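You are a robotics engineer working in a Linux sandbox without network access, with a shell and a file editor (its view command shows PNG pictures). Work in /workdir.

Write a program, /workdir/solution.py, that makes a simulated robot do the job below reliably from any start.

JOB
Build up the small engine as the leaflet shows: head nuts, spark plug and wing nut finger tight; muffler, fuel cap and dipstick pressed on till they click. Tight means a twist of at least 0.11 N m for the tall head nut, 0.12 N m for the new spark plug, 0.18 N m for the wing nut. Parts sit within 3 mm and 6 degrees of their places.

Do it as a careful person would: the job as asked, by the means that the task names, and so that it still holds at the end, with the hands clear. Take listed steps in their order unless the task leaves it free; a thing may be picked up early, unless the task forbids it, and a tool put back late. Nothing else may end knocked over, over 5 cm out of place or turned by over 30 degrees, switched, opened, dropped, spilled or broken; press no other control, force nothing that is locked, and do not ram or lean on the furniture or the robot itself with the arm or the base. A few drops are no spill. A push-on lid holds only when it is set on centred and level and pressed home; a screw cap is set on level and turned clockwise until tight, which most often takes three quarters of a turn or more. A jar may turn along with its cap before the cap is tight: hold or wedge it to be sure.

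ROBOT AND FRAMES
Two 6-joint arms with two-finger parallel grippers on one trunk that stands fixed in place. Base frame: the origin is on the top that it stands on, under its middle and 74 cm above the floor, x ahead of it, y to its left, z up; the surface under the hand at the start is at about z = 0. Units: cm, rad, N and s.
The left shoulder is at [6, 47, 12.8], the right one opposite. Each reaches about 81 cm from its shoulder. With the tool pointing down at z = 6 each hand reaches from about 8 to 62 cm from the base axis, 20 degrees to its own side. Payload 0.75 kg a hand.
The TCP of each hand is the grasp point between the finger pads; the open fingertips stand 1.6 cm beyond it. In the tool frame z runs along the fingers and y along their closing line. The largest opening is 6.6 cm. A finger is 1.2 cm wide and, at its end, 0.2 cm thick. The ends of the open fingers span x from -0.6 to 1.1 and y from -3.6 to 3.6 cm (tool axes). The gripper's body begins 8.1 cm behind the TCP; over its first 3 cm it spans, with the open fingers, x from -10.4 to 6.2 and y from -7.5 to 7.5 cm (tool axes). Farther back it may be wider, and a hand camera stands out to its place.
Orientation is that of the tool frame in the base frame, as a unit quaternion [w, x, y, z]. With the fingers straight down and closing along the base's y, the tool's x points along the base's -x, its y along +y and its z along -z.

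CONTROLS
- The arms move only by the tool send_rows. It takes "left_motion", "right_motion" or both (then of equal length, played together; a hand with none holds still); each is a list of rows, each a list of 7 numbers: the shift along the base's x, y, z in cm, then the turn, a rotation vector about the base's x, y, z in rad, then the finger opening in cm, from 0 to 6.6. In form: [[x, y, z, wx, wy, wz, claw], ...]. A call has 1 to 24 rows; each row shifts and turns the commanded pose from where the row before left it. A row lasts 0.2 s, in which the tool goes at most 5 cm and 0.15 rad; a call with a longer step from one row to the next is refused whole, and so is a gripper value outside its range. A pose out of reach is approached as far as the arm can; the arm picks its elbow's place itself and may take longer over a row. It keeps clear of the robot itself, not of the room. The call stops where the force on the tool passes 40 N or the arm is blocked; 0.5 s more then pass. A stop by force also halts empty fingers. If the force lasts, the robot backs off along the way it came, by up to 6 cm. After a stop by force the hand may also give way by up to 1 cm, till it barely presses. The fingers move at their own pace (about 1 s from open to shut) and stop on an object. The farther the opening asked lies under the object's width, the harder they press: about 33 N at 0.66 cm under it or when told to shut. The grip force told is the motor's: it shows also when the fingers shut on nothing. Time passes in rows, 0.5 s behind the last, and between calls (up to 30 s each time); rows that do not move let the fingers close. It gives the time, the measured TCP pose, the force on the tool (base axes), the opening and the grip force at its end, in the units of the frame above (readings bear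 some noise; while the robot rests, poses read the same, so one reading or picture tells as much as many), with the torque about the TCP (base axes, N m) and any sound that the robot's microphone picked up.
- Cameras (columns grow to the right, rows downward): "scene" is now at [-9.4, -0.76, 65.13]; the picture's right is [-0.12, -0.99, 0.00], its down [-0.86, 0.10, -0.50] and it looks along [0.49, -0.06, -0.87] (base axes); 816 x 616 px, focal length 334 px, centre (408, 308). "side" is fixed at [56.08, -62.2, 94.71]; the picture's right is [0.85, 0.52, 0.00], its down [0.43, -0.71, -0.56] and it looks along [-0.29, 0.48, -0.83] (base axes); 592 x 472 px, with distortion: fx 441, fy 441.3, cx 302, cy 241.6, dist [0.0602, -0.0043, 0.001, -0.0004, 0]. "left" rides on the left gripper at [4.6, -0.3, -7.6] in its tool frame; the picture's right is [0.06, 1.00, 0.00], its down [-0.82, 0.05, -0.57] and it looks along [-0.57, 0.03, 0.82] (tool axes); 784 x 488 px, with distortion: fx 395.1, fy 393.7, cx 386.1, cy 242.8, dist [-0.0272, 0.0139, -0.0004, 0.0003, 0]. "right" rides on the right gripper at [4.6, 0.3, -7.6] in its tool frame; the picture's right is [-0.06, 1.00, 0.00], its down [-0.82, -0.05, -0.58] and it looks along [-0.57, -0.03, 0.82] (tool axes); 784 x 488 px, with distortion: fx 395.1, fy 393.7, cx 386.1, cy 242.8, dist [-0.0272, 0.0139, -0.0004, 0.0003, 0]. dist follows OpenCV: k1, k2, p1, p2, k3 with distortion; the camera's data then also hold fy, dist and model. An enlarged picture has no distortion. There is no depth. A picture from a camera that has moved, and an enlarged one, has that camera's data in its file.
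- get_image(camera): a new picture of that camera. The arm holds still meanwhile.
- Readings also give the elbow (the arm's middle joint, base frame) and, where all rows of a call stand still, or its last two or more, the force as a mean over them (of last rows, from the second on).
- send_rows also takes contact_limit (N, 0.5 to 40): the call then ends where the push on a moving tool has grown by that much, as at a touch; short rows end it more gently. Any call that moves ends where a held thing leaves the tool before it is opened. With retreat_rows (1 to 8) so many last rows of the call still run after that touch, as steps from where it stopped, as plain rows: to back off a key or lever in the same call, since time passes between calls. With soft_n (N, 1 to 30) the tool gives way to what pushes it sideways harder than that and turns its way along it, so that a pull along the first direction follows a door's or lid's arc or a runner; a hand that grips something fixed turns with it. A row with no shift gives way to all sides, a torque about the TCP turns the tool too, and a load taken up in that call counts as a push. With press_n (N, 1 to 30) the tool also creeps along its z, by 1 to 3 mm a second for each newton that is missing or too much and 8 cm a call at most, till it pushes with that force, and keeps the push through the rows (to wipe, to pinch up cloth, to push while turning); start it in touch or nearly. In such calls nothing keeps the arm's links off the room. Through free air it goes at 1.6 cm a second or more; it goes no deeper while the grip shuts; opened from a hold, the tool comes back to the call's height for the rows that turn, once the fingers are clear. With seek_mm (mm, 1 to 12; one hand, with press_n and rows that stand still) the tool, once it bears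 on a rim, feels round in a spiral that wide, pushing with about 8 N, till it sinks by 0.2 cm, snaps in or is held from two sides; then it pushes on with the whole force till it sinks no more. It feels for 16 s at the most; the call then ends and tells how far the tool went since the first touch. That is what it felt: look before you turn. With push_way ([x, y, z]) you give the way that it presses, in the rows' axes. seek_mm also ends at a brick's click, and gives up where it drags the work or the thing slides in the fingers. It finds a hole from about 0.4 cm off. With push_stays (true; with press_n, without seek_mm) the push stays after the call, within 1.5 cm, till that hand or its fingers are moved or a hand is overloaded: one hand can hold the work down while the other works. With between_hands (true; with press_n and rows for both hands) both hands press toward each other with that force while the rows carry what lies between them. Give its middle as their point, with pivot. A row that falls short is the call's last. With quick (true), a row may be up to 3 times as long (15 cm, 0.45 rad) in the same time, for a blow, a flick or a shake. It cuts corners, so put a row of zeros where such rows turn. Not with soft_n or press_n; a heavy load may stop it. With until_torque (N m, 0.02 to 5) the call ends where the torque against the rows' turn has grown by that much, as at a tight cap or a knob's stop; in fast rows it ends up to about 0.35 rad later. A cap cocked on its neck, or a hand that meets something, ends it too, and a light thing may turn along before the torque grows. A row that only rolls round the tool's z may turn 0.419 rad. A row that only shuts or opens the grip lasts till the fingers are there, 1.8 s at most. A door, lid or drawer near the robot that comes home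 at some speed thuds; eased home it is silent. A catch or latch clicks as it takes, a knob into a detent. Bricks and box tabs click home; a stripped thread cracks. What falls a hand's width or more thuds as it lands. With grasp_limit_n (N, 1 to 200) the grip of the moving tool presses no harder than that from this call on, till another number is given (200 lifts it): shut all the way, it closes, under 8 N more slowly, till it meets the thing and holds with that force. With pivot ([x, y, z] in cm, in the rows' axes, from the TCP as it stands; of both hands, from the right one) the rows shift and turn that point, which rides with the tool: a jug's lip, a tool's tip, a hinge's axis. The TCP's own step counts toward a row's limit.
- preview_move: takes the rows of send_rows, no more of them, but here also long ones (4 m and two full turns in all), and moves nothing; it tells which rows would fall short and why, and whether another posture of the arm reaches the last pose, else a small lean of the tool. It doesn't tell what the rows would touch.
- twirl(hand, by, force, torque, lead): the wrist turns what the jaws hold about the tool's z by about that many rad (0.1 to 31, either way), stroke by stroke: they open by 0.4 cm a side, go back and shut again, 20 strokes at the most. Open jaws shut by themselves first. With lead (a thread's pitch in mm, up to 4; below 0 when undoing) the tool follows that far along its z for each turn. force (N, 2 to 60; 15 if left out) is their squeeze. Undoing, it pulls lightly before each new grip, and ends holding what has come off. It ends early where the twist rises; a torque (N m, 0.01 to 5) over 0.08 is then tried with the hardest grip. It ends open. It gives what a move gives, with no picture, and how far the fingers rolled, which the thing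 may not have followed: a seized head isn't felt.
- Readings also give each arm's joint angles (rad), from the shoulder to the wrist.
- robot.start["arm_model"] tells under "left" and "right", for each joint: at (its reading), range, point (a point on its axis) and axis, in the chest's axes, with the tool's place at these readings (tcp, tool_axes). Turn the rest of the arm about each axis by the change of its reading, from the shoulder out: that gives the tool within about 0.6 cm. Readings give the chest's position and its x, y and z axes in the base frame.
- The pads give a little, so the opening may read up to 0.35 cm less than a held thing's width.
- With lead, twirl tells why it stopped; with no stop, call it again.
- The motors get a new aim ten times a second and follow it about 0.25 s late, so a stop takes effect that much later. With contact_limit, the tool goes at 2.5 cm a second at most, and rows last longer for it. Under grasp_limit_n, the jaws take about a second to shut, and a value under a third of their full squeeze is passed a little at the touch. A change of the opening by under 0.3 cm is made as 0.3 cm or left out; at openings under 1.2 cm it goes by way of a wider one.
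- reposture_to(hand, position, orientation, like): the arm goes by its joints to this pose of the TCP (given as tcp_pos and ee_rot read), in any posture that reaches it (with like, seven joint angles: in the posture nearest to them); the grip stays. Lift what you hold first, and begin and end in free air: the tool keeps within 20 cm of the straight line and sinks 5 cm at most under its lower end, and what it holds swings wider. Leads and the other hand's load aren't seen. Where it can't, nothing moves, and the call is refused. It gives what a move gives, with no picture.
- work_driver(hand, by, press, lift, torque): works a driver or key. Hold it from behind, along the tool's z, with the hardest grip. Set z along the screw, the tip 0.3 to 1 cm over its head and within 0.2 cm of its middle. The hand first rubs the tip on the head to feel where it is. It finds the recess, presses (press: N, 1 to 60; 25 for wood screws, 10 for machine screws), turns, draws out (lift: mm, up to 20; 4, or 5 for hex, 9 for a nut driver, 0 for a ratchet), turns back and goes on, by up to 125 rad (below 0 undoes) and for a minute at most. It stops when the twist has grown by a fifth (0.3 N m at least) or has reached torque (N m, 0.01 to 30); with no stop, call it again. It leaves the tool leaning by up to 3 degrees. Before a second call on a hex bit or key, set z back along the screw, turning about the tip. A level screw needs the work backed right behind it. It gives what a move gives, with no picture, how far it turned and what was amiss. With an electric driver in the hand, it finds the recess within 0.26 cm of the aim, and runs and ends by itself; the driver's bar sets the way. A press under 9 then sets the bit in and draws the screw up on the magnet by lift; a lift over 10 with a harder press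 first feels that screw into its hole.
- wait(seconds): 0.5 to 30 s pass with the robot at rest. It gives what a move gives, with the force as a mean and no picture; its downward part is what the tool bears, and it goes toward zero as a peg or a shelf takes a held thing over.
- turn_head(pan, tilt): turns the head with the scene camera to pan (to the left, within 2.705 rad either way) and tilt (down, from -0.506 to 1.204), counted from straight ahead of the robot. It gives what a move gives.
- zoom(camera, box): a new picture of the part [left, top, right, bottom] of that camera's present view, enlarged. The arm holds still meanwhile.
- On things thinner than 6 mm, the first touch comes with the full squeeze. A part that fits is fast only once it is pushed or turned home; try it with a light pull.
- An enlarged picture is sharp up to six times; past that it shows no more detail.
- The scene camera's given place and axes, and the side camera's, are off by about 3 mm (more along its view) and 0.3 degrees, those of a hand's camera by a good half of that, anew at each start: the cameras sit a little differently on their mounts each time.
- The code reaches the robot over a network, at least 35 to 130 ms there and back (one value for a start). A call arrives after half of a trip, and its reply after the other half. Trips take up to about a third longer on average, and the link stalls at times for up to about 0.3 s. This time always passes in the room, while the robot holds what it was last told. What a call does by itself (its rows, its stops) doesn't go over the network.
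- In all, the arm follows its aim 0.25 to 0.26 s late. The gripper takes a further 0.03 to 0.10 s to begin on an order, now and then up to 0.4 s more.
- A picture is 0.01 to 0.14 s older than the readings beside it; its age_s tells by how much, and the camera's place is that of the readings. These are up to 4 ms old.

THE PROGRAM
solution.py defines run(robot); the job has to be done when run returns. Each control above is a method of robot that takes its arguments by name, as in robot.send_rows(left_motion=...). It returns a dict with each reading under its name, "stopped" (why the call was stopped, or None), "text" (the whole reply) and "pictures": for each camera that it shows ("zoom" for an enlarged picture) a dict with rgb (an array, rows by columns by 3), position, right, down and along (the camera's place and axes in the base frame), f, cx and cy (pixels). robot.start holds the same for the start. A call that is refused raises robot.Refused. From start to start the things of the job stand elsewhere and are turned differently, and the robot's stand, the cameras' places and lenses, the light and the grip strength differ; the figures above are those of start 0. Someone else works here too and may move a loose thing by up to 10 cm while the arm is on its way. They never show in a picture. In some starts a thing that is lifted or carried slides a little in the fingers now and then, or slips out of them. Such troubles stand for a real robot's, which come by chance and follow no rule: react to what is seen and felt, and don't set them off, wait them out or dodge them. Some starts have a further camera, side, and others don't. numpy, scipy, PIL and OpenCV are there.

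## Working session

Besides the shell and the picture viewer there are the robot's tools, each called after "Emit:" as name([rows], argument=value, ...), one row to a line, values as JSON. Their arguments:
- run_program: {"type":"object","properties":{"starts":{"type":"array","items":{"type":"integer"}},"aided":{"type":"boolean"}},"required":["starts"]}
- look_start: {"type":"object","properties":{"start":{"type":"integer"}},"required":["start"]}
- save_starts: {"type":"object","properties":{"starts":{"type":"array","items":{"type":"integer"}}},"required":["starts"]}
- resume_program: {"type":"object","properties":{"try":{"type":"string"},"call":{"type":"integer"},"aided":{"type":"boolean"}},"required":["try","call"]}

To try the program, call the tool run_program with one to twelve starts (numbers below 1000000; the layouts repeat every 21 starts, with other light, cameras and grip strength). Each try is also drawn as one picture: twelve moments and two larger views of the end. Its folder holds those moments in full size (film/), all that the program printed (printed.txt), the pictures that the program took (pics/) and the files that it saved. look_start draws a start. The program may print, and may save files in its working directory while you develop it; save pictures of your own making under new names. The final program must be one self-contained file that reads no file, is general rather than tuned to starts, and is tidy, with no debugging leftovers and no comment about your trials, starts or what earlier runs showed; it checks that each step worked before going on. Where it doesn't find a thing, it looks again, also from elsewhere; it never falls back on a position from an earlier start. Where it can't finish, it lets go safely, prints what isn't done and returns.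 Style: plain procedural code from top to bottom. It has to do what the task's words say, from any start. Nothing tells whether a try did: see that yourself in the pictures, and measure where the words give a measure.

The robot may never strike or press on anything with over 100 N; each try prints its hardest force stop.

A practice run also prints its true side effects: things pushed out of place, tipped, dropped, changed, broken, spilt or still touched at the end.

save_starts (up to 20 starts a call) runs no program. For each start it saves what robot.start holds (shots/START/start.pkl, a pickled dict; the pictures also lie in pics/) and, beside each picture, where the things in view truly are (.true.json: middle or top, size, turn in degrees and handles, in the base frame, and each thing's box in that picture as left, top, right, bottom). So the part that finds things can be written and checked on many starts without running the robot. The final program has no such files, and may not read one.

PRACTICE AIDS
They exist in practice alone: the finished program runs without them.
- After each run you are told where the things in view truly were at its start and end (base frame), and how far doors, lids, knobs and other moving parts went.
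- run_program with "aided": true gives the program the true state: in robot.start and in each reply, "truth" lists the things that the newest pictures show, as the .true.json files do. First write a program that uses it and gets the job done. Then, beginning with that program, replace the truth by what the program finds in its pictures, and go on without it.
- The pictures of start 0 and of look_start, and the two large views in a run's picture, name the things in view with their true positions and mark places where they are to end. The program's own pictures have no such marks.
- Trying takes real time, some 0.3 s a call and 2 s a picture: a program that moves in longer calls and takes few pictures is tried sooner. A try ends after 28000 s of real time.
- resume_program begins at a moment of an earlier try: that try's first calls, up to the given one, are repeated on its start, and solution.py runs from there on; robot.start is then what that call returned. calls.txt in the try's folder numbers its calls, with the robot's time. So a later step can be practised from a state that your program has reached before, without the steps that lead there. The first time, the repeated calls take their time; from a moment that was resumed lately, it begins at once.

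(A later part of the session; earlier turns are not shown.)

```bash
cd /workdir && cat src/e_vision.py src/f_things.py
```

```text
# ---------------------------------------------------------------- fitting shapes to pictures

RAY_STEPS = np.cumsum(np.r_[np.linspace(0.07, 0.45, 40), np.linspace(0.5, 1.0, 40)])


def make_view(picture, frame=None):
    """A picture with its camera; hulls and things list what may stand in the way."""
    if frame is None:
        axes = np.array([picture['right'], picture['down'], picture['along']]).T
        frame = pose(picture['position'], Rotation.from_matrix(axes).as_matrix())
    return SimpleNamespace(rgb=picture['rgb'], frame=frame, levels={}, hulls=[], things=[],
                           focal=np.array([picture['f'], picture.get('fy', picture['f'])]),
                           centre=np.array([picture['cx'], picture['cy']]) - 0.5,
                           dist=np.array(picture.get('dist', np.zeros(5)), float),
                           size=np.array(picture['rgb'].shape[1::-1]))


def project(view, points):
    local = place(inverse(view.frame), points)
    depth = np.maximum(local[..., 2], 1e-3)
    x, y = local[..., 0] / depth, local[..., 1] / depth
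    k1, k2, p1, p2, _ = view.dist
    r2 = np.minimum(x * x + y * y, 4.0)
    bend = 1 + k1 * r2 + k2 * r2 * r2
    return np.stack([x * bend + 2 * p1 * x * y + p2 * (r2 + 2 * x * x),
                     y * bend + p1 * (r2 + 2 * y * y) + 2 * p2 * x * y], -1) * view.focal + view.centre


def in_picture(view, pixels):
    return ((pixels > 4) & (pixels < view.size - 5)).all(-1)


def shows_in(view, corners):
    """Whether something with these corners may reach into the picture."""
    pixels = project(view, corners)
    return place(inverse(view.frame), corners)[:, 2].max() > 0 and (pixels.max(0) > 0).all() and (pixels.min(0) < view.size).all()


def pixels_per_cm(view, point):
    return view.focal[0] / max(place(inverse(view.frame), point)[2], 1.0)


def level_image(view, level):
    """The logarithm of the picture, halved in size so many times."""
    if level not in view.levels:
        view.levels[level] = cv2.pyrDown(level_image(view, level - 1)) if level else \
            cv2.GaussianBlur(np.log(view.rgb.astype(np.float32) + 16), (0, 0), 0.7)
    return view.levels[level]


def sample(image, pixels):
    flat = pixels.reshape(len(pixels), -1, 2).astype(np.float32)
    values = cv2.remap(image, flat, None, cv2.INTER_LINEAR, borderMode=cv2.BORDER_REPLICATE)
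    return values.reshape(pixels.shape[:-1] + image.shape[2:])


def hidden_by_shape(shape, frame, points, eye, margin=0.0):
    points, eye = place(inverse(frame), points), place(inverse(frame), eye)
    ways = unit(eye - points)
    ahead = np.einsum('ij,ij->i', shape.middle - points, ways)
    near = norm(points + ways * np.maximum(ahead, 0)[:, None] - shape.middle, axis=1) < shape.size + margin
    if not near.any():
        return near
    start = np.maximum(ahead[near] - shape.size, 0)[:, None]
    steps = np.minimum(start + RAY_STEPS[RAY_STEPS < 2 * shape.size], norm(eye - points[near], axis=1)[:, None])
    rays = points[near, None] + ways[near, None] * steps[..., None]
    near[near] = distance_to(shape, rays).min(1) < margin - 0.2 * shape.step
    return near


def hidden_by_hull(planes, points, eye):
    height, rate = points @ planes[:, :3].T + planes[:, 3], (eye - points) @ planes[:, :3].T
    cut = -height / np.where(np.abs(rate) < 1e-9, 1e-9, rate)
    return np.where(rate < 0, cut, 0).max(1).clip(0) < np.where(rate >= 0, cut, 1).min(1).clip(max=1)


def unhidden(view, points, margin=0.0):
    """Which of the points the view shows."""
    eye = view.frame[:3, 3]
    seen = in_picture(view, project(view, points))
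    for planes in view.hulls:
        seen[seen] = ~hidden_by_hull(planes - [0, 0, 0, margin], points[seen], eye)
    for shape, frame in view.things:
        seen[seen] = ~hidden_by_shape(shape, frame, points[seen], eye, margin)
    return seen


def own_edges(shape, frame, eye, most):
    """Edge samples, in the shape's frame, that the shape itself doesn't hide."""
    eye = place(inverse(frame), eye)
    grazed, real = contour(shape.flanks, eye)
    edges = np.vstack([shape.creases, grazed[real]])
    edges = edges[np.abs(distance_to(shape, edges[:, :3])) < 0.6 * shape.step]
    edges = edges[norm(np.cross(edges[:, 3:], unit(eye - edges[:, :3])), axis=1) > 0.25]
    edges = edges[np.linspace(0, len(edges) - 1, min(len(edges), most)).astype(int)]
    return edges[~hidden_by_shape(shape, np.eye(4), edges[:, :3], eye)]


def visible_edges(shape, frame, view, most=2500):
    edges = own_edges(shape, frame, view.frame[:3, 3], most)
    return edges[unhidden(view, place(frame, edges[:, :3]))]


def edge_pixels(view, frame, edges):
    """Where edge samples fall in the picture, and their normals there."""
    pixels = project(view, place(frame, edges[:, :3]))
    tangents = unit(project(view, place(frame, edges[:, :3] + 0.01 * edges[:, 3:])) - pixels)
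    return pixels, tangents[:, ::-1] * [-1, 1]


def seek_edges(view, pixels, normals, reach):
    """The offset along each normal to the likeliest edge within reach, and how sure that edge is."""
    level = int(np.clip(np.log2(reach / 4), 0, 3))
    pitch = max(reach / 6, 0.5)
    count = int(np.ceil(reach / pitch)) + 2
    offsets = np.arange(-count, count + 1) * pitch
    line = (pixels[:, None] + normals[:, None] * offsets[:, None]) / 2 ** level
    aside = 1.2 * (normals[:, ::-1] * [-1, 1])[:, None]
    image = level_image(view, level)
    before, middle, after = (sample(image, line + k * aside) for k in (-1, 0, 1))
    profile = before + middle + after
    slope = norm(profile[:, 2:] - profile[:, :-2], axis=-1) / (6 * pitch / 2 ** level)
    askew = norm(after - before, axis=-1)[:, 2:-2] / 2.4
    left, peak, right = slope[:, :-2], slope[:, 1:-1], slope[:, 2:]
    sure = (peak > left) * (peak >= right) * peak ** 2 / (peak ** 2 + 6 * askew ** 2 + 0.035 ** 2)
    merit = sure * peak ** 0.3 * np.exp(-(offsets[2:-2] / reach) ** 2)
    best = np.arange(len(pixels)), merit.argmax(1)
    fine = (left - right)[best] / np.minimum(2 * (left - 2 * peak + right)[best], -1e-9)
    return offsets[2:-2][best[1]] + pitch * fine.clip(-0.5, 0.5), sure[best]


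def freedom(pivot, shifts, turns, axes=np.eye(3)):
    """How uncertain a pose is: the spreads along and about three axes through a pivot."""
    twists = np.zeros((6, 6))
    twists[:3, :3], twists[3:, 3:] = axes * shifts, axes * turns
    return SimpleNamespace(pivot=np.array(pivot, float), twists=twists)


def moved(frame, free, amounts):
    twist = free.twists @ amounts
    return shifted(turned(frame, twist[3:], free.pivot), twist[:3])


def edge_rates(view, points, normals, free):
    """How many pixels each point moves along its normal for each of the freedoms."""
    base = project(view, points)
    gradient = np.stack([((project(view, points + 1e-3 * axis) - base) * normals).sum(1) * 1e3
                         for axis in np.eye(3)], 1)
    return np.c_[gradient, np.cross(points - free.pivot, gradient)] @ free.twists


def fit(shape, start, views, free, reaches, amounts=None, most=2500):
    """Fits a shape's pose to the edges in some views; each reach (cm) gives a finer round."""
    amounts = np.zeros(6) if amounts is None else np.array(amounts, float)
    information, score, count = np.eye(6), 0.0, 0
    for stage, reach in enumerate(reaches):
        frame = moved(start, free, amounts)
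        if stage in (0, len(reaches) // 2):
            samples = [(view, visible_edges(shape, frame, view, most)) for view in views]
        rows = []
        for view, edges in samples:
            if len(edges) >= 8:
                points = place(frame, edges[:, :3])
                scale = pixels_per_cm(view, np.median(points, 0))
                span = max(reach * scale, 1.6)
                pixels, normals = edge_pixels(view, frame, edges)
                offsets, sure = seek_edges(view, pixels, normals, span)
                noise = np.hypot(0.3, 0.008 * scale) * np.sqrt(1 + len(edges) / 60) + 0.1 * span
                rows.append(np.c_[edge_rates(view, points, normals, free), offsets, sure,
                                  np.tile([span, noise, np.hypot(0.8, 0.025 * scale)], (len(edges), 1))])
        if not rows:
            break
        rows = np.vstack(rows)
        rates, (offsets, sure, span, noise, tolerance) = rows[:, :6], rows[:, 6:].T
        change = np.zeros(6)
        for width in (0.7, 0.5, 0.35, 0.3):
            weights = sure / (1 + ((offsets - rates @ change) / (width * span)) ** 2) ** 2 / noise ** 2
            information = np.eye(6) + (rates.T * weights) @ rates
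            change = np.linalg.solve(information, (rates.T * weights) @ offsets - amounts)
        amounts += change
        score = np.mean(sure * np.exp(-0.5 * ((offsets - rates @ change) / tolerance) ** 2))
        count = len(rows)
    return SimpleNamespace(frame=moved(start, free, amounts), amounts=amounts, score=score, count=count,
                           free=free, information=information)


def direction_image(view, level):
    """The doubled angle of the edges in the picture, as complex numbers of length one at most."""
    if ('direction', level) not in view.levels:
        image = level_image(view, level)
        gradient = (cv2.Sobel(image, -1, 1, 0) + 1j * cv2.Sobel(image, -1, 0, 1)) / 8
        doubled = (gradient ** 2).sum(-1) / ((np.abs(gradient) ** 2).sum(-1) + 0.05 ** 2)
        view.levels['direction', level] = cv2.GaussianBlur(
            np.dstack([doubled.real, doubled.imag]), (0, 0), 0.8).view(np.complex64)[..., 0]
    return view.levels['direction', level]


def slide_scores(view, pixels, normals, level, reach):
    """How well edge samples match the picture for each shift up to reach (pixels of that level)."""
    image = direction_image(view, level)
    cells = np.round(pixels / 2 ** level).astype(int)
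    low, high = cells.min(0) - reach, cells.max(0) + reach + 1
    patch = cv2.warpAffine(image[..., None].view(np.float32), np.c_[np.eye(2), -low], tuple(high - low),
                           flags=cv2.INTER_NEAREST)
    stencil = np.zeros((*(high - low - 2 * reach)[::-1], 2), np.float32)
    doubled = (normals @ [1, 1j]) ** 2
    np.add.at(stencil, tuple((cells - low - reach).T[::-1]), np.c_[doubled.real, doubled.imag])
    return cv2.matchTemplate(patch, stencil, cv2.TM_CCORR) / len(pixels)


def best_shifts(scores, level, count):
    """The highest peaks of slide_scores, as (score, shift in pixels)."""
    rows, columns = np.nonzero(scores == cv2.dilate(scores, np.ones((3, 3))))
    order = np.argsort(-scores[rows, columns])[:count]
    return [(scores[rows[k], columns[k]], (np.array([columns[k], rows[k]]) - len(scores) // 2) * 2 ** level)
            for k in order]


def amounts_for_shift(view, point, free, shift):
    """The least unlikely change of pose that moves a point by a shift in the picture."""
    rates = edge_rates(view, np.array([point, point]), np.eye(2), free)
    return rates.T @ np.linalg.solve(rates @ rates.T + np.eye(2), shift)


def search(shape, starts, views, free, reach, tries=3, most=2500):
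    """Fits a shape that may be up to reach (cm) off one of some starting poses."""
    grain, guesses = np.clip(shape.size / 30, 0.04, 0.16), []
    for view in views:
        scale, peaks = pixels_per_cm(view, place(starts[0], shape.middle)), []
        level = int(np.clip(round(np.log2(grain * scale)), 0, 3))
        for start in starts:
            edges = visible_edges(shape, start, view, min(most, 1200))
            if len(edges) >= 8:
                scores = slide_scores(view, *edge_pixels(view, start, edges), level, int(reach * scale / 2 ** level) + 1)
                peaks += [(score, start, shift) for score, shift in best_shifts(scores, level, tries)]
        peaks = sorted(peaks, key=lambda peak: -peak[0])[:tries]
        guesses += [(start, amounts_for_shift(view, place(start, shape.middle), free, shift))
                    for score, start, shift in peaks if score >= 0.65 * peaks[0][0]]
    reaches = (grain * np.array([4, 3, 2, 1.4, 1, 0.7, 0.5])).clip(0.04)
    fits = [fit(shape, start, views, free, reaches, amounts, most) for start, amounts in guesses or [(starts[0], None)]]
    return max(fits, key=lambda result: result.score - 0.002 * result.amounts @ result.amounts)


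# ---------------------------------------------------------------- the engine (origin under its deck)

DECK = 16.0
STUDS = [(-3.0, 4.0), (3.6, -4.0), (3.0, 4.0), (-3.6, -4.0)]
SEATS = {'intake valve': (-1.6, -2.6, 1.34), 'exhaust valve': (1.6, -2.6, 1.14)}
NECK, OIL_TUBE, CARBURETTOR, SPIGOT = (1.2, 11.2), (-6.8, 7.0), (-3.0, -10.5), (6.6, -8.8)


def engine_solids():
    solids = [prism(oblong(-8.5, 8.5, -11.5, 13.5), 0, 0.5),
              prism(oblong(-5.0, 5.0, -6.5, 6.5, 1.0), 0.3, 9.1, edges=False),
              prism(oblong(-4.6, 4.6, -5.1, 5.1, 1.0), 8.5, DECK - 0.5, edges=False),
              prism(oblong(-4.7, 4.7, -5.2, 5.2, 1.0), DECK - 0.6, DECK),
              rod(2.34, DECK - 0.15, DECK + 1, (0, 1.3), hollow=True, edges=False),
              rod(2.32, DECK - 1, DECK, (0, 1.3))]
    solids += [prism(polygon(0.58, 6, (x, y)), 0.3, 1.06) for x in (-7.2, 7.2) for y in (-10.2, 12.2)]
    for x, y, radius in SEATS.values():
        solids += [lathe([(0, 9), (0.33, 9), (0.33, DECK - 1.2), (radius, DECK - 0.2), (radius, 17), (0, 17)],
                         (x, y), hollow=True, edges=False), ring(radius, DECK, (x, y))]
    for stud in STUDS[:2]:
        solids += [rod(0.6, DECK - 0.7, 17, stud, hollow=True, edges=False), ring(0.6, DECK, stud)]
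    solids += [lathe([(0, 15), (0.38, 15), (0.38, 19.1), (0.29, 19.23), (0, 19.23)], stud) for stud in STUDS]
    return solids + [
        prism(oblong(-4.9, 5.2, 7.4, 14.7, 1.0), 7.6, 14.4, edges=False),
        rod(1.54, 10, 15, NECK, hollow=True, edges=False),
        lathe([(1.54, 13.9), (1.84, 13.9), (1.84, 15.7), (1.54, 15.7)], NECK),
        lathe([(0.6, 4), (0.98, 4), (0.98, 13.5), (0.6, 13.5)], OIL_TUBE),
        lathe([(0, 8.6), (1.7, 8.6), (2.0, 10.45), (1.6, 10.75), (1.6, 14.8), (2.02, 14.8), (2.02, 15.0),
               (0.28, 15.0), (0.28, 20.1), (0.18, 20.2), (0, 20.2)], CARBURETTOR),
        pipe(1.2, (*CARBURETTOR, 12.6), (-3, -4, 12.6), edges=False),
        lathe([(0, 12.5), (1.34, 12.5), (1.34, 12.8), (0.86, 12.8), (0.86, 14.4), (0.76, 14.5), (0, 14.5)], SPIGOT),
        pipe(0.85, (*SPIGOT, 12.6), (*SPIGOT, 11.1), edges=False),
        pipe(0.85, (*SPIGOT, 11.1), (2.5, -4.5, 11.6), edges=False),
        pipe(5.4, (-7.05, 0, 6.4), (-4.85, 0, 6.4)),
        pipe(4.0, (-8.7, 0, 6.4), (-7, 0, 6.4), edges=False),
        pipe(0.6, (-7.7, -2.6, 11.5), (-7.7, -5.4, 9.5), edges=False),
        pipe(0.4, (5.6, 8, 7.9), (5.6, -6, 8.1), edges=False), pipe(0.4, (5.6, -6, 8.1), (-2, -10, 9.1), edges=False),
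        pipe(1.0, (4, 0, 6.4), (8.4, 0, 6.4), edges=False)]


# ---------------------------------------------------------------- the parts (origin at the foot, z up as fitted)

PLUG_HOLE = (0.0, -1.2)
HEAD_FOOT = DECK + 0.2
BOSS, PLUG_BOSS = 2.0, 3.0
STAND_TOP, RACK_TOP, RACK_HOLES = 1.2, 4.0, (-7.2, -2.4, 2.4, 7.2)


def valve_solids(radius):
    return [lathe([(0, 0), (0.2, 0), (0.29, 0.12), (0.29, 5.88), (radius, 6.8), (radius, 7), (0, 7)])]


def gasket_solids():
    holes = [(0.64, stud) for stud in STUDS] + [(2.35, (0, 1.3)), (2.0, (0, -1.4)), (1.27, (-1.6, -2.6)), (1.27, (1.6, -2.6))]
    return [prism(oblong(-4.7, 4.7, -5.2, 5.2, 1.0), 0, 0.2)] + \
        [solid for radius, at in holes for solid in (rod(radius, -1, 1, at, hollow=True, edges=False), ring(radius, 0.2, at))]


def head_solids():
    solids = [prism(oblong(-4.7, 4.7, -5.2, 5.2, 1.0), 0, 1.15)]
    for y in 0.9 * np.arange(-5.5, 6):
        spans = [(-1.55, 1.55)] if abs(y) > 3 else [(-4.55, -1.2), (1.2, 4.55)] if y < 0 else [(-4.55, 4.55)]
        solids += [prism(oblong(*span, y - 0.14, y + 0.14), 0.8, 2.4 if abs(y) > 3 else 2.9) for span in spans]
    for at, inner, outer, top in [*zip(STUDS, (0.63, 0.63, 0.47, 0.47), [1.08] * 4, [BOSS] * 4), (PLUG_HOLE, 0.71, 1.35, PLUG_BOSS)]:
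        solids += [rod(inner, -1, 4, at, hollow=True, edges=False), lathe([(inner, 0), (outer, 0), (outer, top), (inner, top)], at)]
    return solids


def wing_nut_solids():
    wing = np.array([(0.65, 0.1), (1.2, 0.35), (1.8, 1.25), (1.6, 2.0), (0.95, 1.9), (0.65, 0.8)])
    return [lathe([(0.33, 0), (0.75, 0), (0.75, 0.92), (0.33, 0.92)])] + \
        [prism(wing * [side, 1], -0.19, 0.19, pose(rotation=about_x(90 * DEG))) for side in (-1, 1)]


SOLIDS = {
    'engine': engine_solids(),
    'intake valve': valve_solids(1.2),
    'exhaust valve': valve_solids(1.0),
    'dowel sleeve': [lathe([(0.44, 0), (0.5, 0), (0.6, 0.4), (0.6, 1.0), (0.5, 1.4), (0.44, 1.4)])],
    'gasket': gasket_solids(),
    'head': head_solids(),
    'head nut': [rod(1.05, 0, 0.25), prism(polygon(0.866, 6), 0.1, 2.8), rod(0.43, -1, 4, hollow=True, edges=False),
                 ring(0.43, 2.8), ring(0.43, 0)],
    'spark plug': [lathe([(0, 0), (0.6, 0), (0.69, 0.12), (0.69, 1.4), (0, 1.4)]), prism(polygon(1.205, 6), 1.33, 2.66),
                   lathe([(0, 2.5), (0.62, 2.5), (0.6, 6.02), (0.33, 6.3), (0.31, 7.0), (0.21, 7.2), (0, 7.2)])],
    'pan': [lathe([(0.32, 0), (2.9, 0), (2.9, 1.3), (2.75, 1.3), (2.75, 0.2), (0.32, 0.2)])],
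    'element': [lathe([(1.4, 0), (2.55, 0), (2.55, 3.6), (1.4, 3.6)]), ring(2.53, 0.38), ring(2.53, 3.22)],
    'lid': [lathe([(2.7, 0), (2.9, 0), (2.9, 0.9), (2.76, 1.2), (0.34, 1.2), (0.34, 1.0), (2.7, 1.0)])],
    'wing nut': wing_nut_solids(),
    'strainer': [lathe([(0, 0), (1.2, 0), (1.33, 0.25), (1.33, 3.0), (1.7, 3.0), (1.7, 3.2), (1.12, 3.2), (1.12, 0.3), (0, 0.3)])],
    'fuel cap': [lathe([(1.9, 0), (2.35, 0), (2.35, 1.75), (0, 2.0), (0, 1.3), (1.9, 1.3)])],
    'dipstick': [lathe([(0, 0), (0.19, 0), (0.19, 6.3), (0.58, 6.8), (0.58, 7.7), (1.15, 7.7), (1.15, 9.67), (0.86, 10), (0, 10)])],
    'muffler': [lathe([(1.0, 0), (1.34, 0), (1.34, 1.9), (2.09, 2.7), (2.09, 4.4), (2.17, 4.6), (2.09, 4.8), (2.09, 6.8),
                       (1.59, 7.5), (0, 7.5), (0, 1.8), (1.0, 1.8)])],
    'rack': [prism(oblong(-2.8, 2.8, -10, 10), 0, RACK_TOP)],
    'leaflet': [prism([(0, 0), (19, 0), (15, 26.4)], -21, 21, pose(rotation=about_x(90 * DEG)))],
    'stand': [prism(oblong(-3.6, 3.6, y - 0.45, y + 0.45), 0, STAND_TOP) for y in (-2.5, 2.5)] + [prism(oblong(-0.8, 0.8, -2.5, 2.5), 0, 0.6)],
}


@lru_cache(None)
def shape_of(name):
    """The fine shape, for the pictures."""
    size = max(np.ptp(solid_box(solid), axis=0).max() for solid in SOLIDS[name])
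    return build(SOLIDS[name], np.clip(size / 40, 0.1, 0.3), max(min(size / 100, 0.15), size / 170, 0.05), 0.3)


@lru_cache(None)
def bulk_of(name):
    """The coarse shape, for keeping clear."""
    return build(SOLIDS[name], 0.8, 0.2 if name in KINDS else 0.3, 5.0 if name == 'engine' else 3.0)


def kind(seats, entry, let_go, grips, rests, folds=0, spread=0.8, squeeze=200, stop=0.0, thread=None, top=None):
    """What the job needs to know of a kind of part.

    seats: its places on the engine. entry: how high above the seat it first meets the engine.
    let_go: the heights at which it may be let go, the best first. rests: the tilts at which it may lie.
    folds: its symmetry, 0 if round. spread: how far the fingers open to let go. squeeze: the hardest grip that it bears.
    stop: how high it stays until it is screwed down along its thread, or pressed home on its top.
    """
    return SimpleNamespace(seats=[pose(seat) for seat in seats], entry=entry, let_go=let_go, grips=grips, rests=rests,
                           folds=folds, spread=spread, squeeze=squeeze, stop=stop, thread=thread, top=top)


def grip(at, width, depth, cost=0.0, closing=(0, 1, 0), sink=0.0):
    """A place on a part (or a height on its axis) that is held so far beyond the TCP.

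    Dear grips only serve to shift the part. In a narrow gap, the fingers sink further once they are nearly shut.
    """
    return SimpleNamespace(at=np.array(at if np.ndim(at) else UP * at, float), width=width, depth=depth, cost=cost,
                           closing=closing, sink=sink)


def thread(pitch, twist, hold, shut=0.0, play=0.0):
    """A thread's pitch, the twist (N m) to which it is tightened, and the grip for turning.

    Fingers that push against wings only shut so far, and have some play before they meet them.
    """
    return SimpleNamespace(pitch=pitch, twist=twist, hold=hold, shut=shut, play=play)


DEAR, CROSSWISE = 2.0, (1, 0, 0)


def valve_kind(name, lean, radius):
    grips = [grip(3.9, 0.58, 1.25), grip(3.4, 0.58, 1.25, 0.1), grip(3.7, 0.58, 1.42, 0.6), grip(4.8, 0.58, 1.3, 0.8),
             grip(1.8, 0.58, 1.42, DEAR), grip(6.85, 2 * radius, 1.2, DEAR)]
    return kind([(*SEATS[name][:2], DECK - 7)], 6.0, [4.4, 4.9, 3.5], grips, [lean, 180], spread=2 * radius, top=7.0)


KINDS = {
    'intake valve': valve_kind('intake valve', 82.3, 1.2),
    'exhaust valve': valve_kind('exhaust valve', 84.0, 1.0),
    'dowel sleeve': kind([(*stud, DECK - 0.7) for stud in STUDS[:2]], 3.93, [0.4, 0.9, 1.6],
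                         [grip(0.85, 1.2, 1.25), grip(0.85, 1.2, 1.42, 0.5), grip(0.7, 1.4, 1.3, DEAR, UP)], [0, 90]),
    'gasket': kind([(0, 0, DECK)], 3.23, [0.35, 0.9],
                   [grip((0, 4.42, 0.1), 1.55, 1.3), grip((0, -4.3, 0.1), 1.8, 1.3)] +
                   [grip((x, 1.3, 0.1), 2.35, 1.3, 0, CROSSWISE) for x in (-3.52, 3.52)], [0], 1, 0.6, 15),
    'head': kind([(0, 0, HEAD_FOOT)], 3.03, [0.0], [grip((0, -0.08, 2.75), 4.94, 1.35, sink=0.45)], [0], 1, 0.1),
    'head nut': kind([(*stud, HEAD_FOOT + BOSS) for stud in STUDS], 1.03, [0.45],
                     [grip(1.9, 1.73, 1.15), grip(1.9, 1.73, 1.35, 0.5), grip(1.4, 2.8, 1.25, DEAR, UP)], [0, 97, 180], 6,
                     stop=0.75, thread=thread(0.125, 0.2, grip(1.9, 1.73, 0.85))),
    'spark plug': kind([(*PLUG_HOLE, HEAD_FOOT + PLUG_BOSS - 1.25)], 1.25, [0.3], [grip(2.1, 2.3, 1.05)], [0, 90], 6,
                       stop=0.51, thread=thread(0.125, 0.22, grip(2.05, 2.42, 1.0))),
    'pan': kind([(*CARBURETTOR, 15.0)], 5.2, [0.0], [grip(0.8, 5.8, 1.1), grip(0.8, 5.8, 1.35, 0.5)], [0, 180]),
    'element': kind([(*CARBURETTOR, 15.3)], 4.9, [0.0], [grip(3.2, 5.1, 1.0)], [0, 90], squeeze=15),
    'lid': kind([(*CARBURETTOR, 18.0)], 1.3, [0.0], [grip(0.65, 5.8, 1.2), grip(0.65, 5.8, 1.4, 0.5)], [0, 180]),
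    'wing nut': kind([(*CARBURETTOR, 19.2)], 1.0, [0.45],
                     [grip(1.25, 3.6, 1.15, 0, CROSSWISE), grip(0.46, 0.92, 1.25, DEAR, UP)], [0, 90], 2,
                     stop=0.6, thread=thread(0.1, 0.28, grip(1.25, 3.6, 0.85), 1.65, 0.6)),
    'strainer': kind([(*NECK, 12.7)], 3.0, [0.5, 1.0], [grip(3.1, 3.4, 1.2)], [0, 97, 180], squeeze=15),
    'fuel cap': kind([(*NECK, 14.5)], 1.2, [0.4], [grip(1.1, 4.7, 1.0)], [0, 180], stop=0.5, top=2.0),
    'dipstick': kind([(*OIL_TUBE, 5.8)], 7.7, [0.5], [grip(8.8, 2.3, 0.9)], [83], stop=0.6, top=10.0),
    'muffler': kind([(*SPIGOT, 12.8)], 1.7, [0.5], [grip(3.7, 4.18, 0.8), grip(5.7, 4.18, 0.8, 0.1)], [0, 90, 180], stop=0.7, top=7.5),
}

TINTS = {  # how much brighter and redder than the table (logarithms)
    'intake valve': (-0.4, 0.05), 'exhaust valve': (-1.0, 0.36), 'dowel sleeve': (-0.52, 0.27), 'gasket': (-1.0, 0.95),
    'head': (-0.47, 0), 'head nut': (-1.0, 0), 'spark plug': (-0.2, 0), 'pan': (-1.05, 0), 'element': (-0.7, 0.65),
    'lid': (-0.65, 0.82), 'wing nut': (-0.4, 0.1), 'strainer': (-0.37, 0), 'fuel cap': (-1.2, 0.03),
    'dipstick': (-0.4, 0.5), 'muffler': (-0.58, 0.07), 'rack': (-0.41, 0.4)}
RACK_FEET = {'spark plug': 2.75, 'dipstick': 0.3}
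```

```bash
cd /workdir && cat src/g_world.py src/h_motion.py
```

```text
# ---------------------------------------------------------------- what is known of the robot and the room

class Trouble(Exception):
    """Something didn't go as planned."""


def ask(control, **arguments):
    reply = getattr(world.robot, control)(**arguments)
    if 'time_s' in reply:
        world.reading = reply
    return reply


def read_tool(hand):
    return pose(world.reading[hand + '_tcp_pos'], Rotation.from_quat(np.roll(world.reading[hand + '_ee_rot'], -1)).as_matrix())


def read_joints(hand, read):
    return backward(hand, shifted(read, stand_error(hand)))


def joints_now(hand):
    return read_joints(hand, read_tool(hand)) + joint_errors(hand)


def tool_now(hand):
    return forward(hand, joints_now(hand))


def width_now(hand):
    return world.reading[hand + '_gripper_width']


def engine_pose(errors):
    return pose(errors[:3], about_z(errors[3]))


def camera_pose(camera, read, errors):
    """Where a camera truly is when its pose reads so."""
    errors = errors[FIRST_ERROR[camera]:]
    if camera in HANDS:
        mount = world.arms[camera].mount
        tool = forward(camera, read_joints(camera, read @ inverse(mount)) + errors[:6])
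        read, errors = shifted(tool, errors[6:9] - stand_error(camera)) @ mount, errors[9:]
    return read @ pose(errors[:3], turn(errors[3:6]))


def sighting_misfit(sighting, errors):
    expected = inverse(camera_pose(sighting.camera, sighting.read, errors)) @ engine_pose(errors)
    change = inverse(sighting.seen) @ expected
    return sighting.weight @ np.r_[place(change, UP * DECK) - UP * DECK, turn_vector(change[:3, :3])]


def calibrate():
    """Finds the errors of the readings that best explain all sightings of the engine."""
    for _ in range(2):
        normal, pull = np.diag(ERROR_SPREADS ** -2), -world.errors / ERROR_SPREADS ** 2
        for sighting in world.sightings:
            first = FIRST_ERROR[sighting.camera]
            used = np.r_[:4, first:first + (15 if sighting.camera in HANDS else 6)]
            misfit = sighting_misfit(sighting, world.errors)
            if sighting.rates is None or len(world.sightings) < 12:
                sighting.rates = np.array([(sighting_misfit(sighting, world.errors + 1e-5 * step) - misfit) / 1e-5
                                           for step in np.eye(len(pull))[used]])
            trust = 1 / (1 + sighting.settled * (misfit @ misfit) / 30)
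            normal[np.ix_(used, used)] += trust * sighting.rates @ sighting.rates.T
            pull[used] -= trust * sighting.rates @ misfit
        world.errors = world.errors + np.linalg.solve(normal, pull)
    world.engine = engine_pose(world.errors)


def things(without=()):
    """The name and pose of everything that stands about or is held."""
    found = [('engine', world.engine), *world.furniture.items()]
    for part in world.parts:
        if part.frame is not None and not any(part is left_out for left_out in without):
            found.append((part.name, tool_now(part.hand) @ part.in_hand if part.hand else part.frame))
    return found


def lens_view(camera, frame):
    """What a camera would show from a pose, without the picture."""
    return SimpleNamespace(**{**vars(world.lenses[camera]), 'frame': frame, 'hulls': [], 'things': []})


def hide_behind_robot(view, camera, postures):
    """Tells a view what of the robot stands in its way; of a camera's own arm, only the fingers do."""
    pieces = [(corners, 0.3) for corners in POST_CORNERS[1:]]
    for hand, joints in postures.items():
        elbow, wrist, tool = arm_links(hand, joints)
        corners = [place(tool, piece) for piece in hand_pieces(width_now(hand))]
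        corners += [link_corners(elbow, wrist, 3.2), link_corners(SHOULDER[hand], elbow, 4.5)]
        pieces += [(piece, 0.12) for piece in corners[:6]] if hand == camera else [(piece, 0.3) for piece in corners]
    view.hulls = [hull_planes(corners, margin) for corners, margin in pieces if shows_in(view, corners)]
    return view


def look(camera, at=None, half=12.0):
    """A new view, enlarged round a point if one is given."""
    if at is None:
        picture = ask('get_image', camera=camera)['pictures'][camera]
    else:
        whole = lens_view(camera, tool_now(camera) @ world.arms[camera].mount if camera in HANDS else world.lenses[camera].frame)
        size = whole.size / np.clip(whole.size[1] / (2 * half * pixels_per_cm(whole, at)), 1.2, 6)
        corner = np.clip(project(whole, at) - size / 2, 0, whole.size - size)
        picture = ask('zoom', camera=camera, box=[int(v) for v in (*corner, *(corner + size))])['pictures']['zoom']
    view = make_view(picture)
    view.camera, view.read = camera, view.frame
    view.frame = camera_pose(camera, view.read, world.errors)
    return hide_behind_robot(view, camera, {hand: joints_now(hand) for hand in HANDS})


def hide_behind(views, without=(), engine=True):
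    """Tells the views which things may stand in the way of the one sought."""
    for view in views:
        view.things = [(bulk_of(name), frame) for name, frame in things(without)[not engine:]
                       if shows_in(view, box_corners(shape_of(name), frame))]
    return views


def fit_engine(view, reach):
    """The engine as a view shows it, if it does; it may be so far from where it is thought to be."""
    hide_behind([view], engine=False)
    free = freedom(place(world.engine, UP * DECK), [0.6 * reach] * 3, [reach * (0.025 if view.camera in HANDS else 0.008)] * 3)
    starts = [turned(world.engine, view.frame[:3, 2] * angle, free.pivot) for angle in np.arange(-int(reach / 2), int(reach / 2) + 1) * 0.04]
    result = search(shape_of('engine'), starts, [view], free, reach) if reach > 0.5 else \
        fit(shape_of('engine'), world.engine, [view], free, [0.3, 0.2, 0.15, 0.1, 0.07, 0.05])
    return result if result.score > 0.38 and result.count > 120 else None


def sight_engine(view, reach=0.25):
    """Learns from a view of the engine, and gives the engine's pose as that view shows it."""
    result = fit_engine(view, reach)
    if result is None:
        return None
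    spread = np.kron(np.eye(2), result.frame[:3, :3].T) @ result.free.twists
    doubt = spread @ np.linalg.inv(result.information - 0.999 * np.eye(6)) @ spread.T + np.diag([0.02] * 3 + [0.1 * DEG] * 3) ** 2
    seen = inverse(view.frame) @ result.frame
    world.sightings.append(SimpleNamespace(camera=view.camera, read=view.read, seen=seen, rates=None, settled=reach <= 0.5,
                                           weight=np.linalg.cholesky(np.linalg.inv(doubt)).T))
    calibrate()
    view.frame = camera_pose(view.camera, view.read, world.errors)
    return view.frame @ seen


# ---------------------------------------------------------------- keeping clear

JOINT_LOW = np.array([-2.9, -1.6, 0.42, -2.6, 0.22, -3.0])
JOINT_HIGH = np.array([2.9, 1.15, 3.02, 2.6, 2.14, 3.0])
REST_POSTURE = np.array([0, -0.75, 1.95, 0, 1.85, 0])
FAR = 5.0


def in_range(joints):
    return ((joints > JOINT_LOW) & (joints < JOINT_HIGH)).all(-1)


def room_around(centres, radii, obstacles, floor=True):
    """The least distance of each set of balls (sets, balls, 3) from the table, the robot's posts and the obstacles."""
    x, y, z = np.moveaxis(centres, -1, 0)
    room = np.minimum(z + 0.12 if floor else FAR, FAR) + 0 * z
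    low, high = centres.min((0, 1)), centres.max((0, 1))
    for (px, py), radius, top in POSTS:
        if (low[:2] - radius - FAR < (px, py)).all() and (high[:2] + radius + FAR > (px, py)).all():
            room = np.minimum(room, np.maximum(np.hypot(x - px, y - py) - radius, z - top))
    for name, frame in obstacles:
        bulk = bulk_of(name)
        corners = box_corners(bulk, frame)
        first, last = corners.min(0), corners.max(0)
        if (first < high).all() and (last > low).all():
            near = (z < last[2]) & (x > first[0]) & (x < last[0]) & (y > first[1]) & (y < last[1])
            distance = distance_to(bulk, place(inverse(frame), centres[near]))
            room[near] = np.minimum(room[near], np.where(distance < bulk.margin - 1e-3, distance, FAR))
    return (room - radii).min(1)


def arm_room(hand, joints, opening, obstacles):
    """How far the hand and the forearm stay from the obstacles in each of some postures."""
    elbow, wrist, tool = arm_links(hand, joints)
    balls = hand_balls(opening)
    forearm = wrist[:, None] + (elbow - wrist)[:, None] * np.linspace(0, 0.6, 6)[:, None]
    return np.minimum(room_around(place(tool, balls[:, :3]), balls[:, 3], obstacles), room_around(forearm, 3.5, obstacles) * 2)


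def part_room(name, frames, obstacles, floor=True):
    points = bulk_of(name).creases[:, :3]
    return room_around(place(frames, points[::1 + len(points) // 150]), 0.0, obstacles, floor)


def held_by(hand):
    return next((part for part in world.parts if part.hand == hand), None)


def path_room(hand, path):
    part = held_by(hand)
    obstacles = things([part])
    room = arm_room(hand, path, world.arms[hand].opening if part is None else width_now(hand), obstacles)
    return room if part is None else np.minimum(room, part_room(part.name, forward(hand, path) @ part.in_hand, obstacles))


# ---------------------------------------------------------------- moving

def dead_band(hand, joints):
    """The middle and half width of the band by which each joint trails its aim, from weight and friction."""
    elbow, wrist, tool = arm_links(hand, joints)
    outward = np.array([np.cos(joints[0]), np.sin(joints[0]), 0])
    elbow, wrist, tip = (np.array([elbow, wrist, tool[:3, 3]]) - SHOULDER[hand]) @ outward
    shoulder_load, elbow_load = 0.081 * elbow + 0.084 * wrist + 0.03 * tip, 0.084 * wrist + 0.03 * tip - 0.114 * elbow
    return (1e-3 * np.array([0, -2.7 * shoulder_load, -3.2 * elbow_load, 0, -0.5, 0]),
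            1e-3 * np.array([4.5, max(2.0 * abs(shoulder_load), 4), 2.1 * abs(elbow_load), 3.3, 1.5, 3.5]))


def aim_for(hand, joints, ways=0):
    middle, half = dead_band(hand, joints)
    return joints - joint_errors(hand) + middle + ways * half + world.arms[hand].bias


def set_aim(hand, aim):
    """Sends the arm to an aim close by. Unlike rows, this leaves no doubt about where the aim is."""
    target = shifted(forward(hand, aim), -stand_error(hand))
    reply = ask('reposture_to', hand=hand, position=target[:3, 3].tolist(), like=world.reading[hand + '_joint angles'],
                orientation=np.roll(Rotation.from_matrix(target[:3, :3]).as_quat(), 1).tolist())
    world.arms[hand].aim = aim
    return not reply['stopped']


def retake(hand):
    """Sets the aim, which is unknown after a stop, to where the arm stands."""
    arm = world.arms[hand]
    arm.aim, arm.bias = joints_now(hand) - joint_errors(hand), np.zeros(6)
    with suppress(world.robot.Refused):
        set_aim(hand, aim_for(hand, joints_now(hand)))


def rows_through(hand, aims, opening):
    """Rows that lead the aim through these joint angles, each with the aim at its end."""
    rows, last = [], world.arms[hand].aim
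    for aim in aims:
        step = difference(forward(hand, last), forward(hand, aim))
        count = int(max(norm(step[:3]) / 4.7, norm(step[3:]) / 0.143)) + 1
        ends = np.linspace(last, aim, count + 1)
        tools = forward(hand, ends)
        rows += [([*difference(a, b).tolist(), float(opening)], end) for a, b, end in zip(tools, tools[1:], ends[1:])]
        last = aim
    return rows


def aims_along(hand, path):
    """The aims for a path of true joint angles, leading every joint by its friction."""
    anchor, ways, aims = joints_now(hand), np.zeros(6), []
    for joints in path:
        moving = np.abs(joints - anchor) > 7e-4
        ways, anchor = np.where(moving, np.sign(joints - anchor), ways), np.where(moving, joints, anchor)
        aims.append(aim_for(hand, joints, ways))
    return aims


def note_lag(hand, joints):
    """Learns by how much the arm fell short of a posture in free air."""
    arm, lag = world.arms[hand], np.clip(joints - joints_now(hand), -0.02, 0.02)
    arm.bias = np.clip(arm.bias + lag * np.clip(np.abs(lag) * 100, 0.3, 0.9), -0.03, 0.03)


def play(hand, path, free=True, **limits):
    """Moves through true joint angles, a row each; tells if it got through."""
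    arm = world.arms[hand]
    rows = rows_through(hand, aims_along(hand, path), arm.opening)
    for first in range(0, len(rows), 24):
        batch = rows[first:first + 24]
        reply = ask('send_rows', **{hand + '_motion': [row for row, _ in batch]}, **limits)
        arm.aim = batch[-1][1]
        if reply['stopped'] or any('out of reach' in key for key in reply):
            retake(hand)
            return False
    if free:
        note_lag(hand, path[-1])
    return True


def set_fingers(hand, opening, **limits):
    world.arms[hand].opening = float(np.clip(opening, 0, 6.6))
    ask('send_rows', **{hand + '_motion': [[0.0] * 6 + [world.arms[hand].opening]] * 2}, **limits)


def line(start, end, count):
    step = difference(start, end)
    return np.array([pose(start[:3, 3] + share * step[:3], turn(share * step[3:]) @ start[:3, :3])
                     for share in np.arange(1, count + 1) / count])


def glide(hand, target, pace=1.0, free=True, **limits):
    """Moves the tool along a straight line, by so many cm a row."""
    start = tool_now(hand)
    step = difference(start, target)
    path = backward(hand, line(start, target, int(max(norm(step[:3]), 15 * norm(step[3:])) / pace) + 1))
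    if np.abs(np.diff(np.vstack([joints_now(hand), path]), axis=0)).max() > 0.6:
        raise Trouble('the wrist is at its limit')
    return play(hand, path, free, **limits)


def settle(hand, target, tolerance=0.05, point=(0, 0, 0)):
    """Corrects the pose till a point of the tool is within tolerance of its place, or just clear of what lies under it."""
    arm, bias = world.arms[hand], world.arms[hand].bias
    if np.abs(backward(hand, target) - joints_now(hand)).max() > 0.1 and not glide(hand, target):
        raise Trouble('the arm was held up')
    for _ in range(7):
        now = tool_now(hand)
        miss = place(now, point) - place(target, point)
        if miss[2] > 0 and world.reading[hand + '_ft_force'][2] > 13:
            target, arm.bias = shifted(target, UP * (miss[2] + 0.03)), bias
        elif norm(miss) < tolerance and norm(difference(now, target)[3:]) < 0.012:
            break
        joints = backward(hand, target)
        if not set_aim(hand, aims_along(hand, [joints])[0]):
            retake(hand)
            raise Trouble('the arm was held up')
        note_lag(hand, joints)


def raised(hand, joints, height):
    """The posture with the hand that much higher, and drawn in as far as the reach asks."""
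    _, wrist, tool = arm_links(hand, joints)
    offset = wrist + UP * height - SHOULDER[hand]
    widest = np.sqrt(max(max(57.0, norm(wrist - SHOULDER[hand])) ** 2 - offset[2] ** 2, 1))
    offset[:2] *= min(1, widest / norm(offset[:2]))
    return np.clip(backward(hand, shifted(tool, offset + SHOULDER[hand] - wrist)), JOINT_LOW, JOINT_HIGH) if height else joints


def rows_along(hand, corners):
    """Postures, a row each, along a path with corners; slow near its ends and corners."""
    path = []
    for start, end in zip(corners, corners[1:]):
        tools = forward(hand, np.linspace(start, end, 7))
        steps = np.array([difference(a, b) for a, b in zip(tools, tools[1:])])
        count = int(6 * max(norm(steps[:, :3], axis=1).max() / 3.6, norm(steps[:, 3:], axis=1).max() / 0.115)) + 2
        speeds = np.r_[0.5, np.ones(count - 2), 0.4]
        path += list(start + (np.cumsum(speeds) / speeds.sum())[:, None] * (end - start)) * bool(np.abs(end - start).max() > 1e-6)
    return np.array(path or corners[-1:])


def stops_near(hand, joints):
    """Postures by which the hand may leave a tight place."""
    tool = forward(hand, joints)
    inward = unit(SHOULDER[hand] - tool[:3, 3]) * [5, 5, 0]
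    back, drawn = backward(hand, np.array([backed(tool, 4), shifted(tool, inward + UP * 5)])).clip(JOINT_LOW, JOINT_HIGH)
    lifted = [raised(hand, base, height) for base in (joints, back, drawn) for height in (4, 9, 16, 26)]
    return [back, drawn] + lifted + [base + swing * np.eye(6)[0] for base in lifted[1::8] for swing in (-0.25, 0.25)]


def free_way(hand, start, goal):
    """The corners of the shortest way that keeps clear of everything."""
    stops = np.array([start, goal, REST_POSTURE, *stops_near(hand, start), *stops_near(hand, goal)])
    places, end_rooms = forward(hand, stops)[:, :3, 3], path_room(hand, stops[:2])
    lengths = 2 + np.maximum(norm(places - places[:, None], axis=-1) / 3.6, norm(stops - stops[:, None], axis=-1) / 0.115)
    safe = {}
    while True:
        before, route = dijkstra(lengths, indices=1, return_predecessors=True)[1], [0]
        while route[-1] != 1:
            route.append(before[route[-1]])
        legs = {tuple(sorted(leg)) for leg in zip(route, route[1:])}
        if legs <= set(safe):
            break
        for a, b in legs - set(safe):
            path = np.linspace(stops[a], stops[b], int(2 * lengths[a, b]))
            room, from_ends = path_room(hand, path), norm(forward(hand, path)[:, None, :3, 3] - places[:2], axis=-1)
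            wanted = np.minimum(end_rooms - 0.2 + 0.2 * from_ends, 1.8).min(1)
            safe[a, b] = (room > np.minimum(wanted - 0.3, 0.5)).all()
            lengths[a, b] = lengths[b, a] = lengths[a, b] + 20 * (wanted - room).clip(0).max() + 500 * (not safe[a, b])
    if not all(safe[leg] for leg in legs):
        raise Trouble('there is no free way')
    return stops[route]


def travel(hand, goal):
    if not play(hand, rows_along(hand, free_way(hand, joints_now(hand), goal))):
        raise Trouble('the arm was held up')


def park(hand, watching=False):
    """Takes an arm out of the way, with its camera on the engine if it is to watch."""
    posture = REST_POSTURE + watching * np.array([heading(world.engine[:3, 3] - SHOULDER[hand]), 0, 0, 0, -0.5, 0])
    if np.abs(joints_now(hand) - posture).max() > 0.1:
        world.arms[hand].opening = 6.6
        travel(hand, posture)


def clears_base(hand, joints):
    """Whether the robot lets the hand come this near to the arm's own base, with a little to spare."""
    tool = forward(hand, joints)
    inward = (SHOULDER[hand] - tool[:3, 3]) * [1, 1, 0]
    if norm(inward) > 28:
        return True
    closer = aim_for(hand, backward(hand, shifted(tool, 0.5 * unit(inward))))
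    tools = forward(hand, np.vstack([np.linspace(world.arms[hand].aim, raised(hand, closer, 20), 6), closer]))
    reply = ask('preview_move', **{hand + '_motion': [[*difference(a, b).tolist(), 3.0] for a, b in zip(tools, tools[1:])]})
    return 'fall short' not in reply['text']
```

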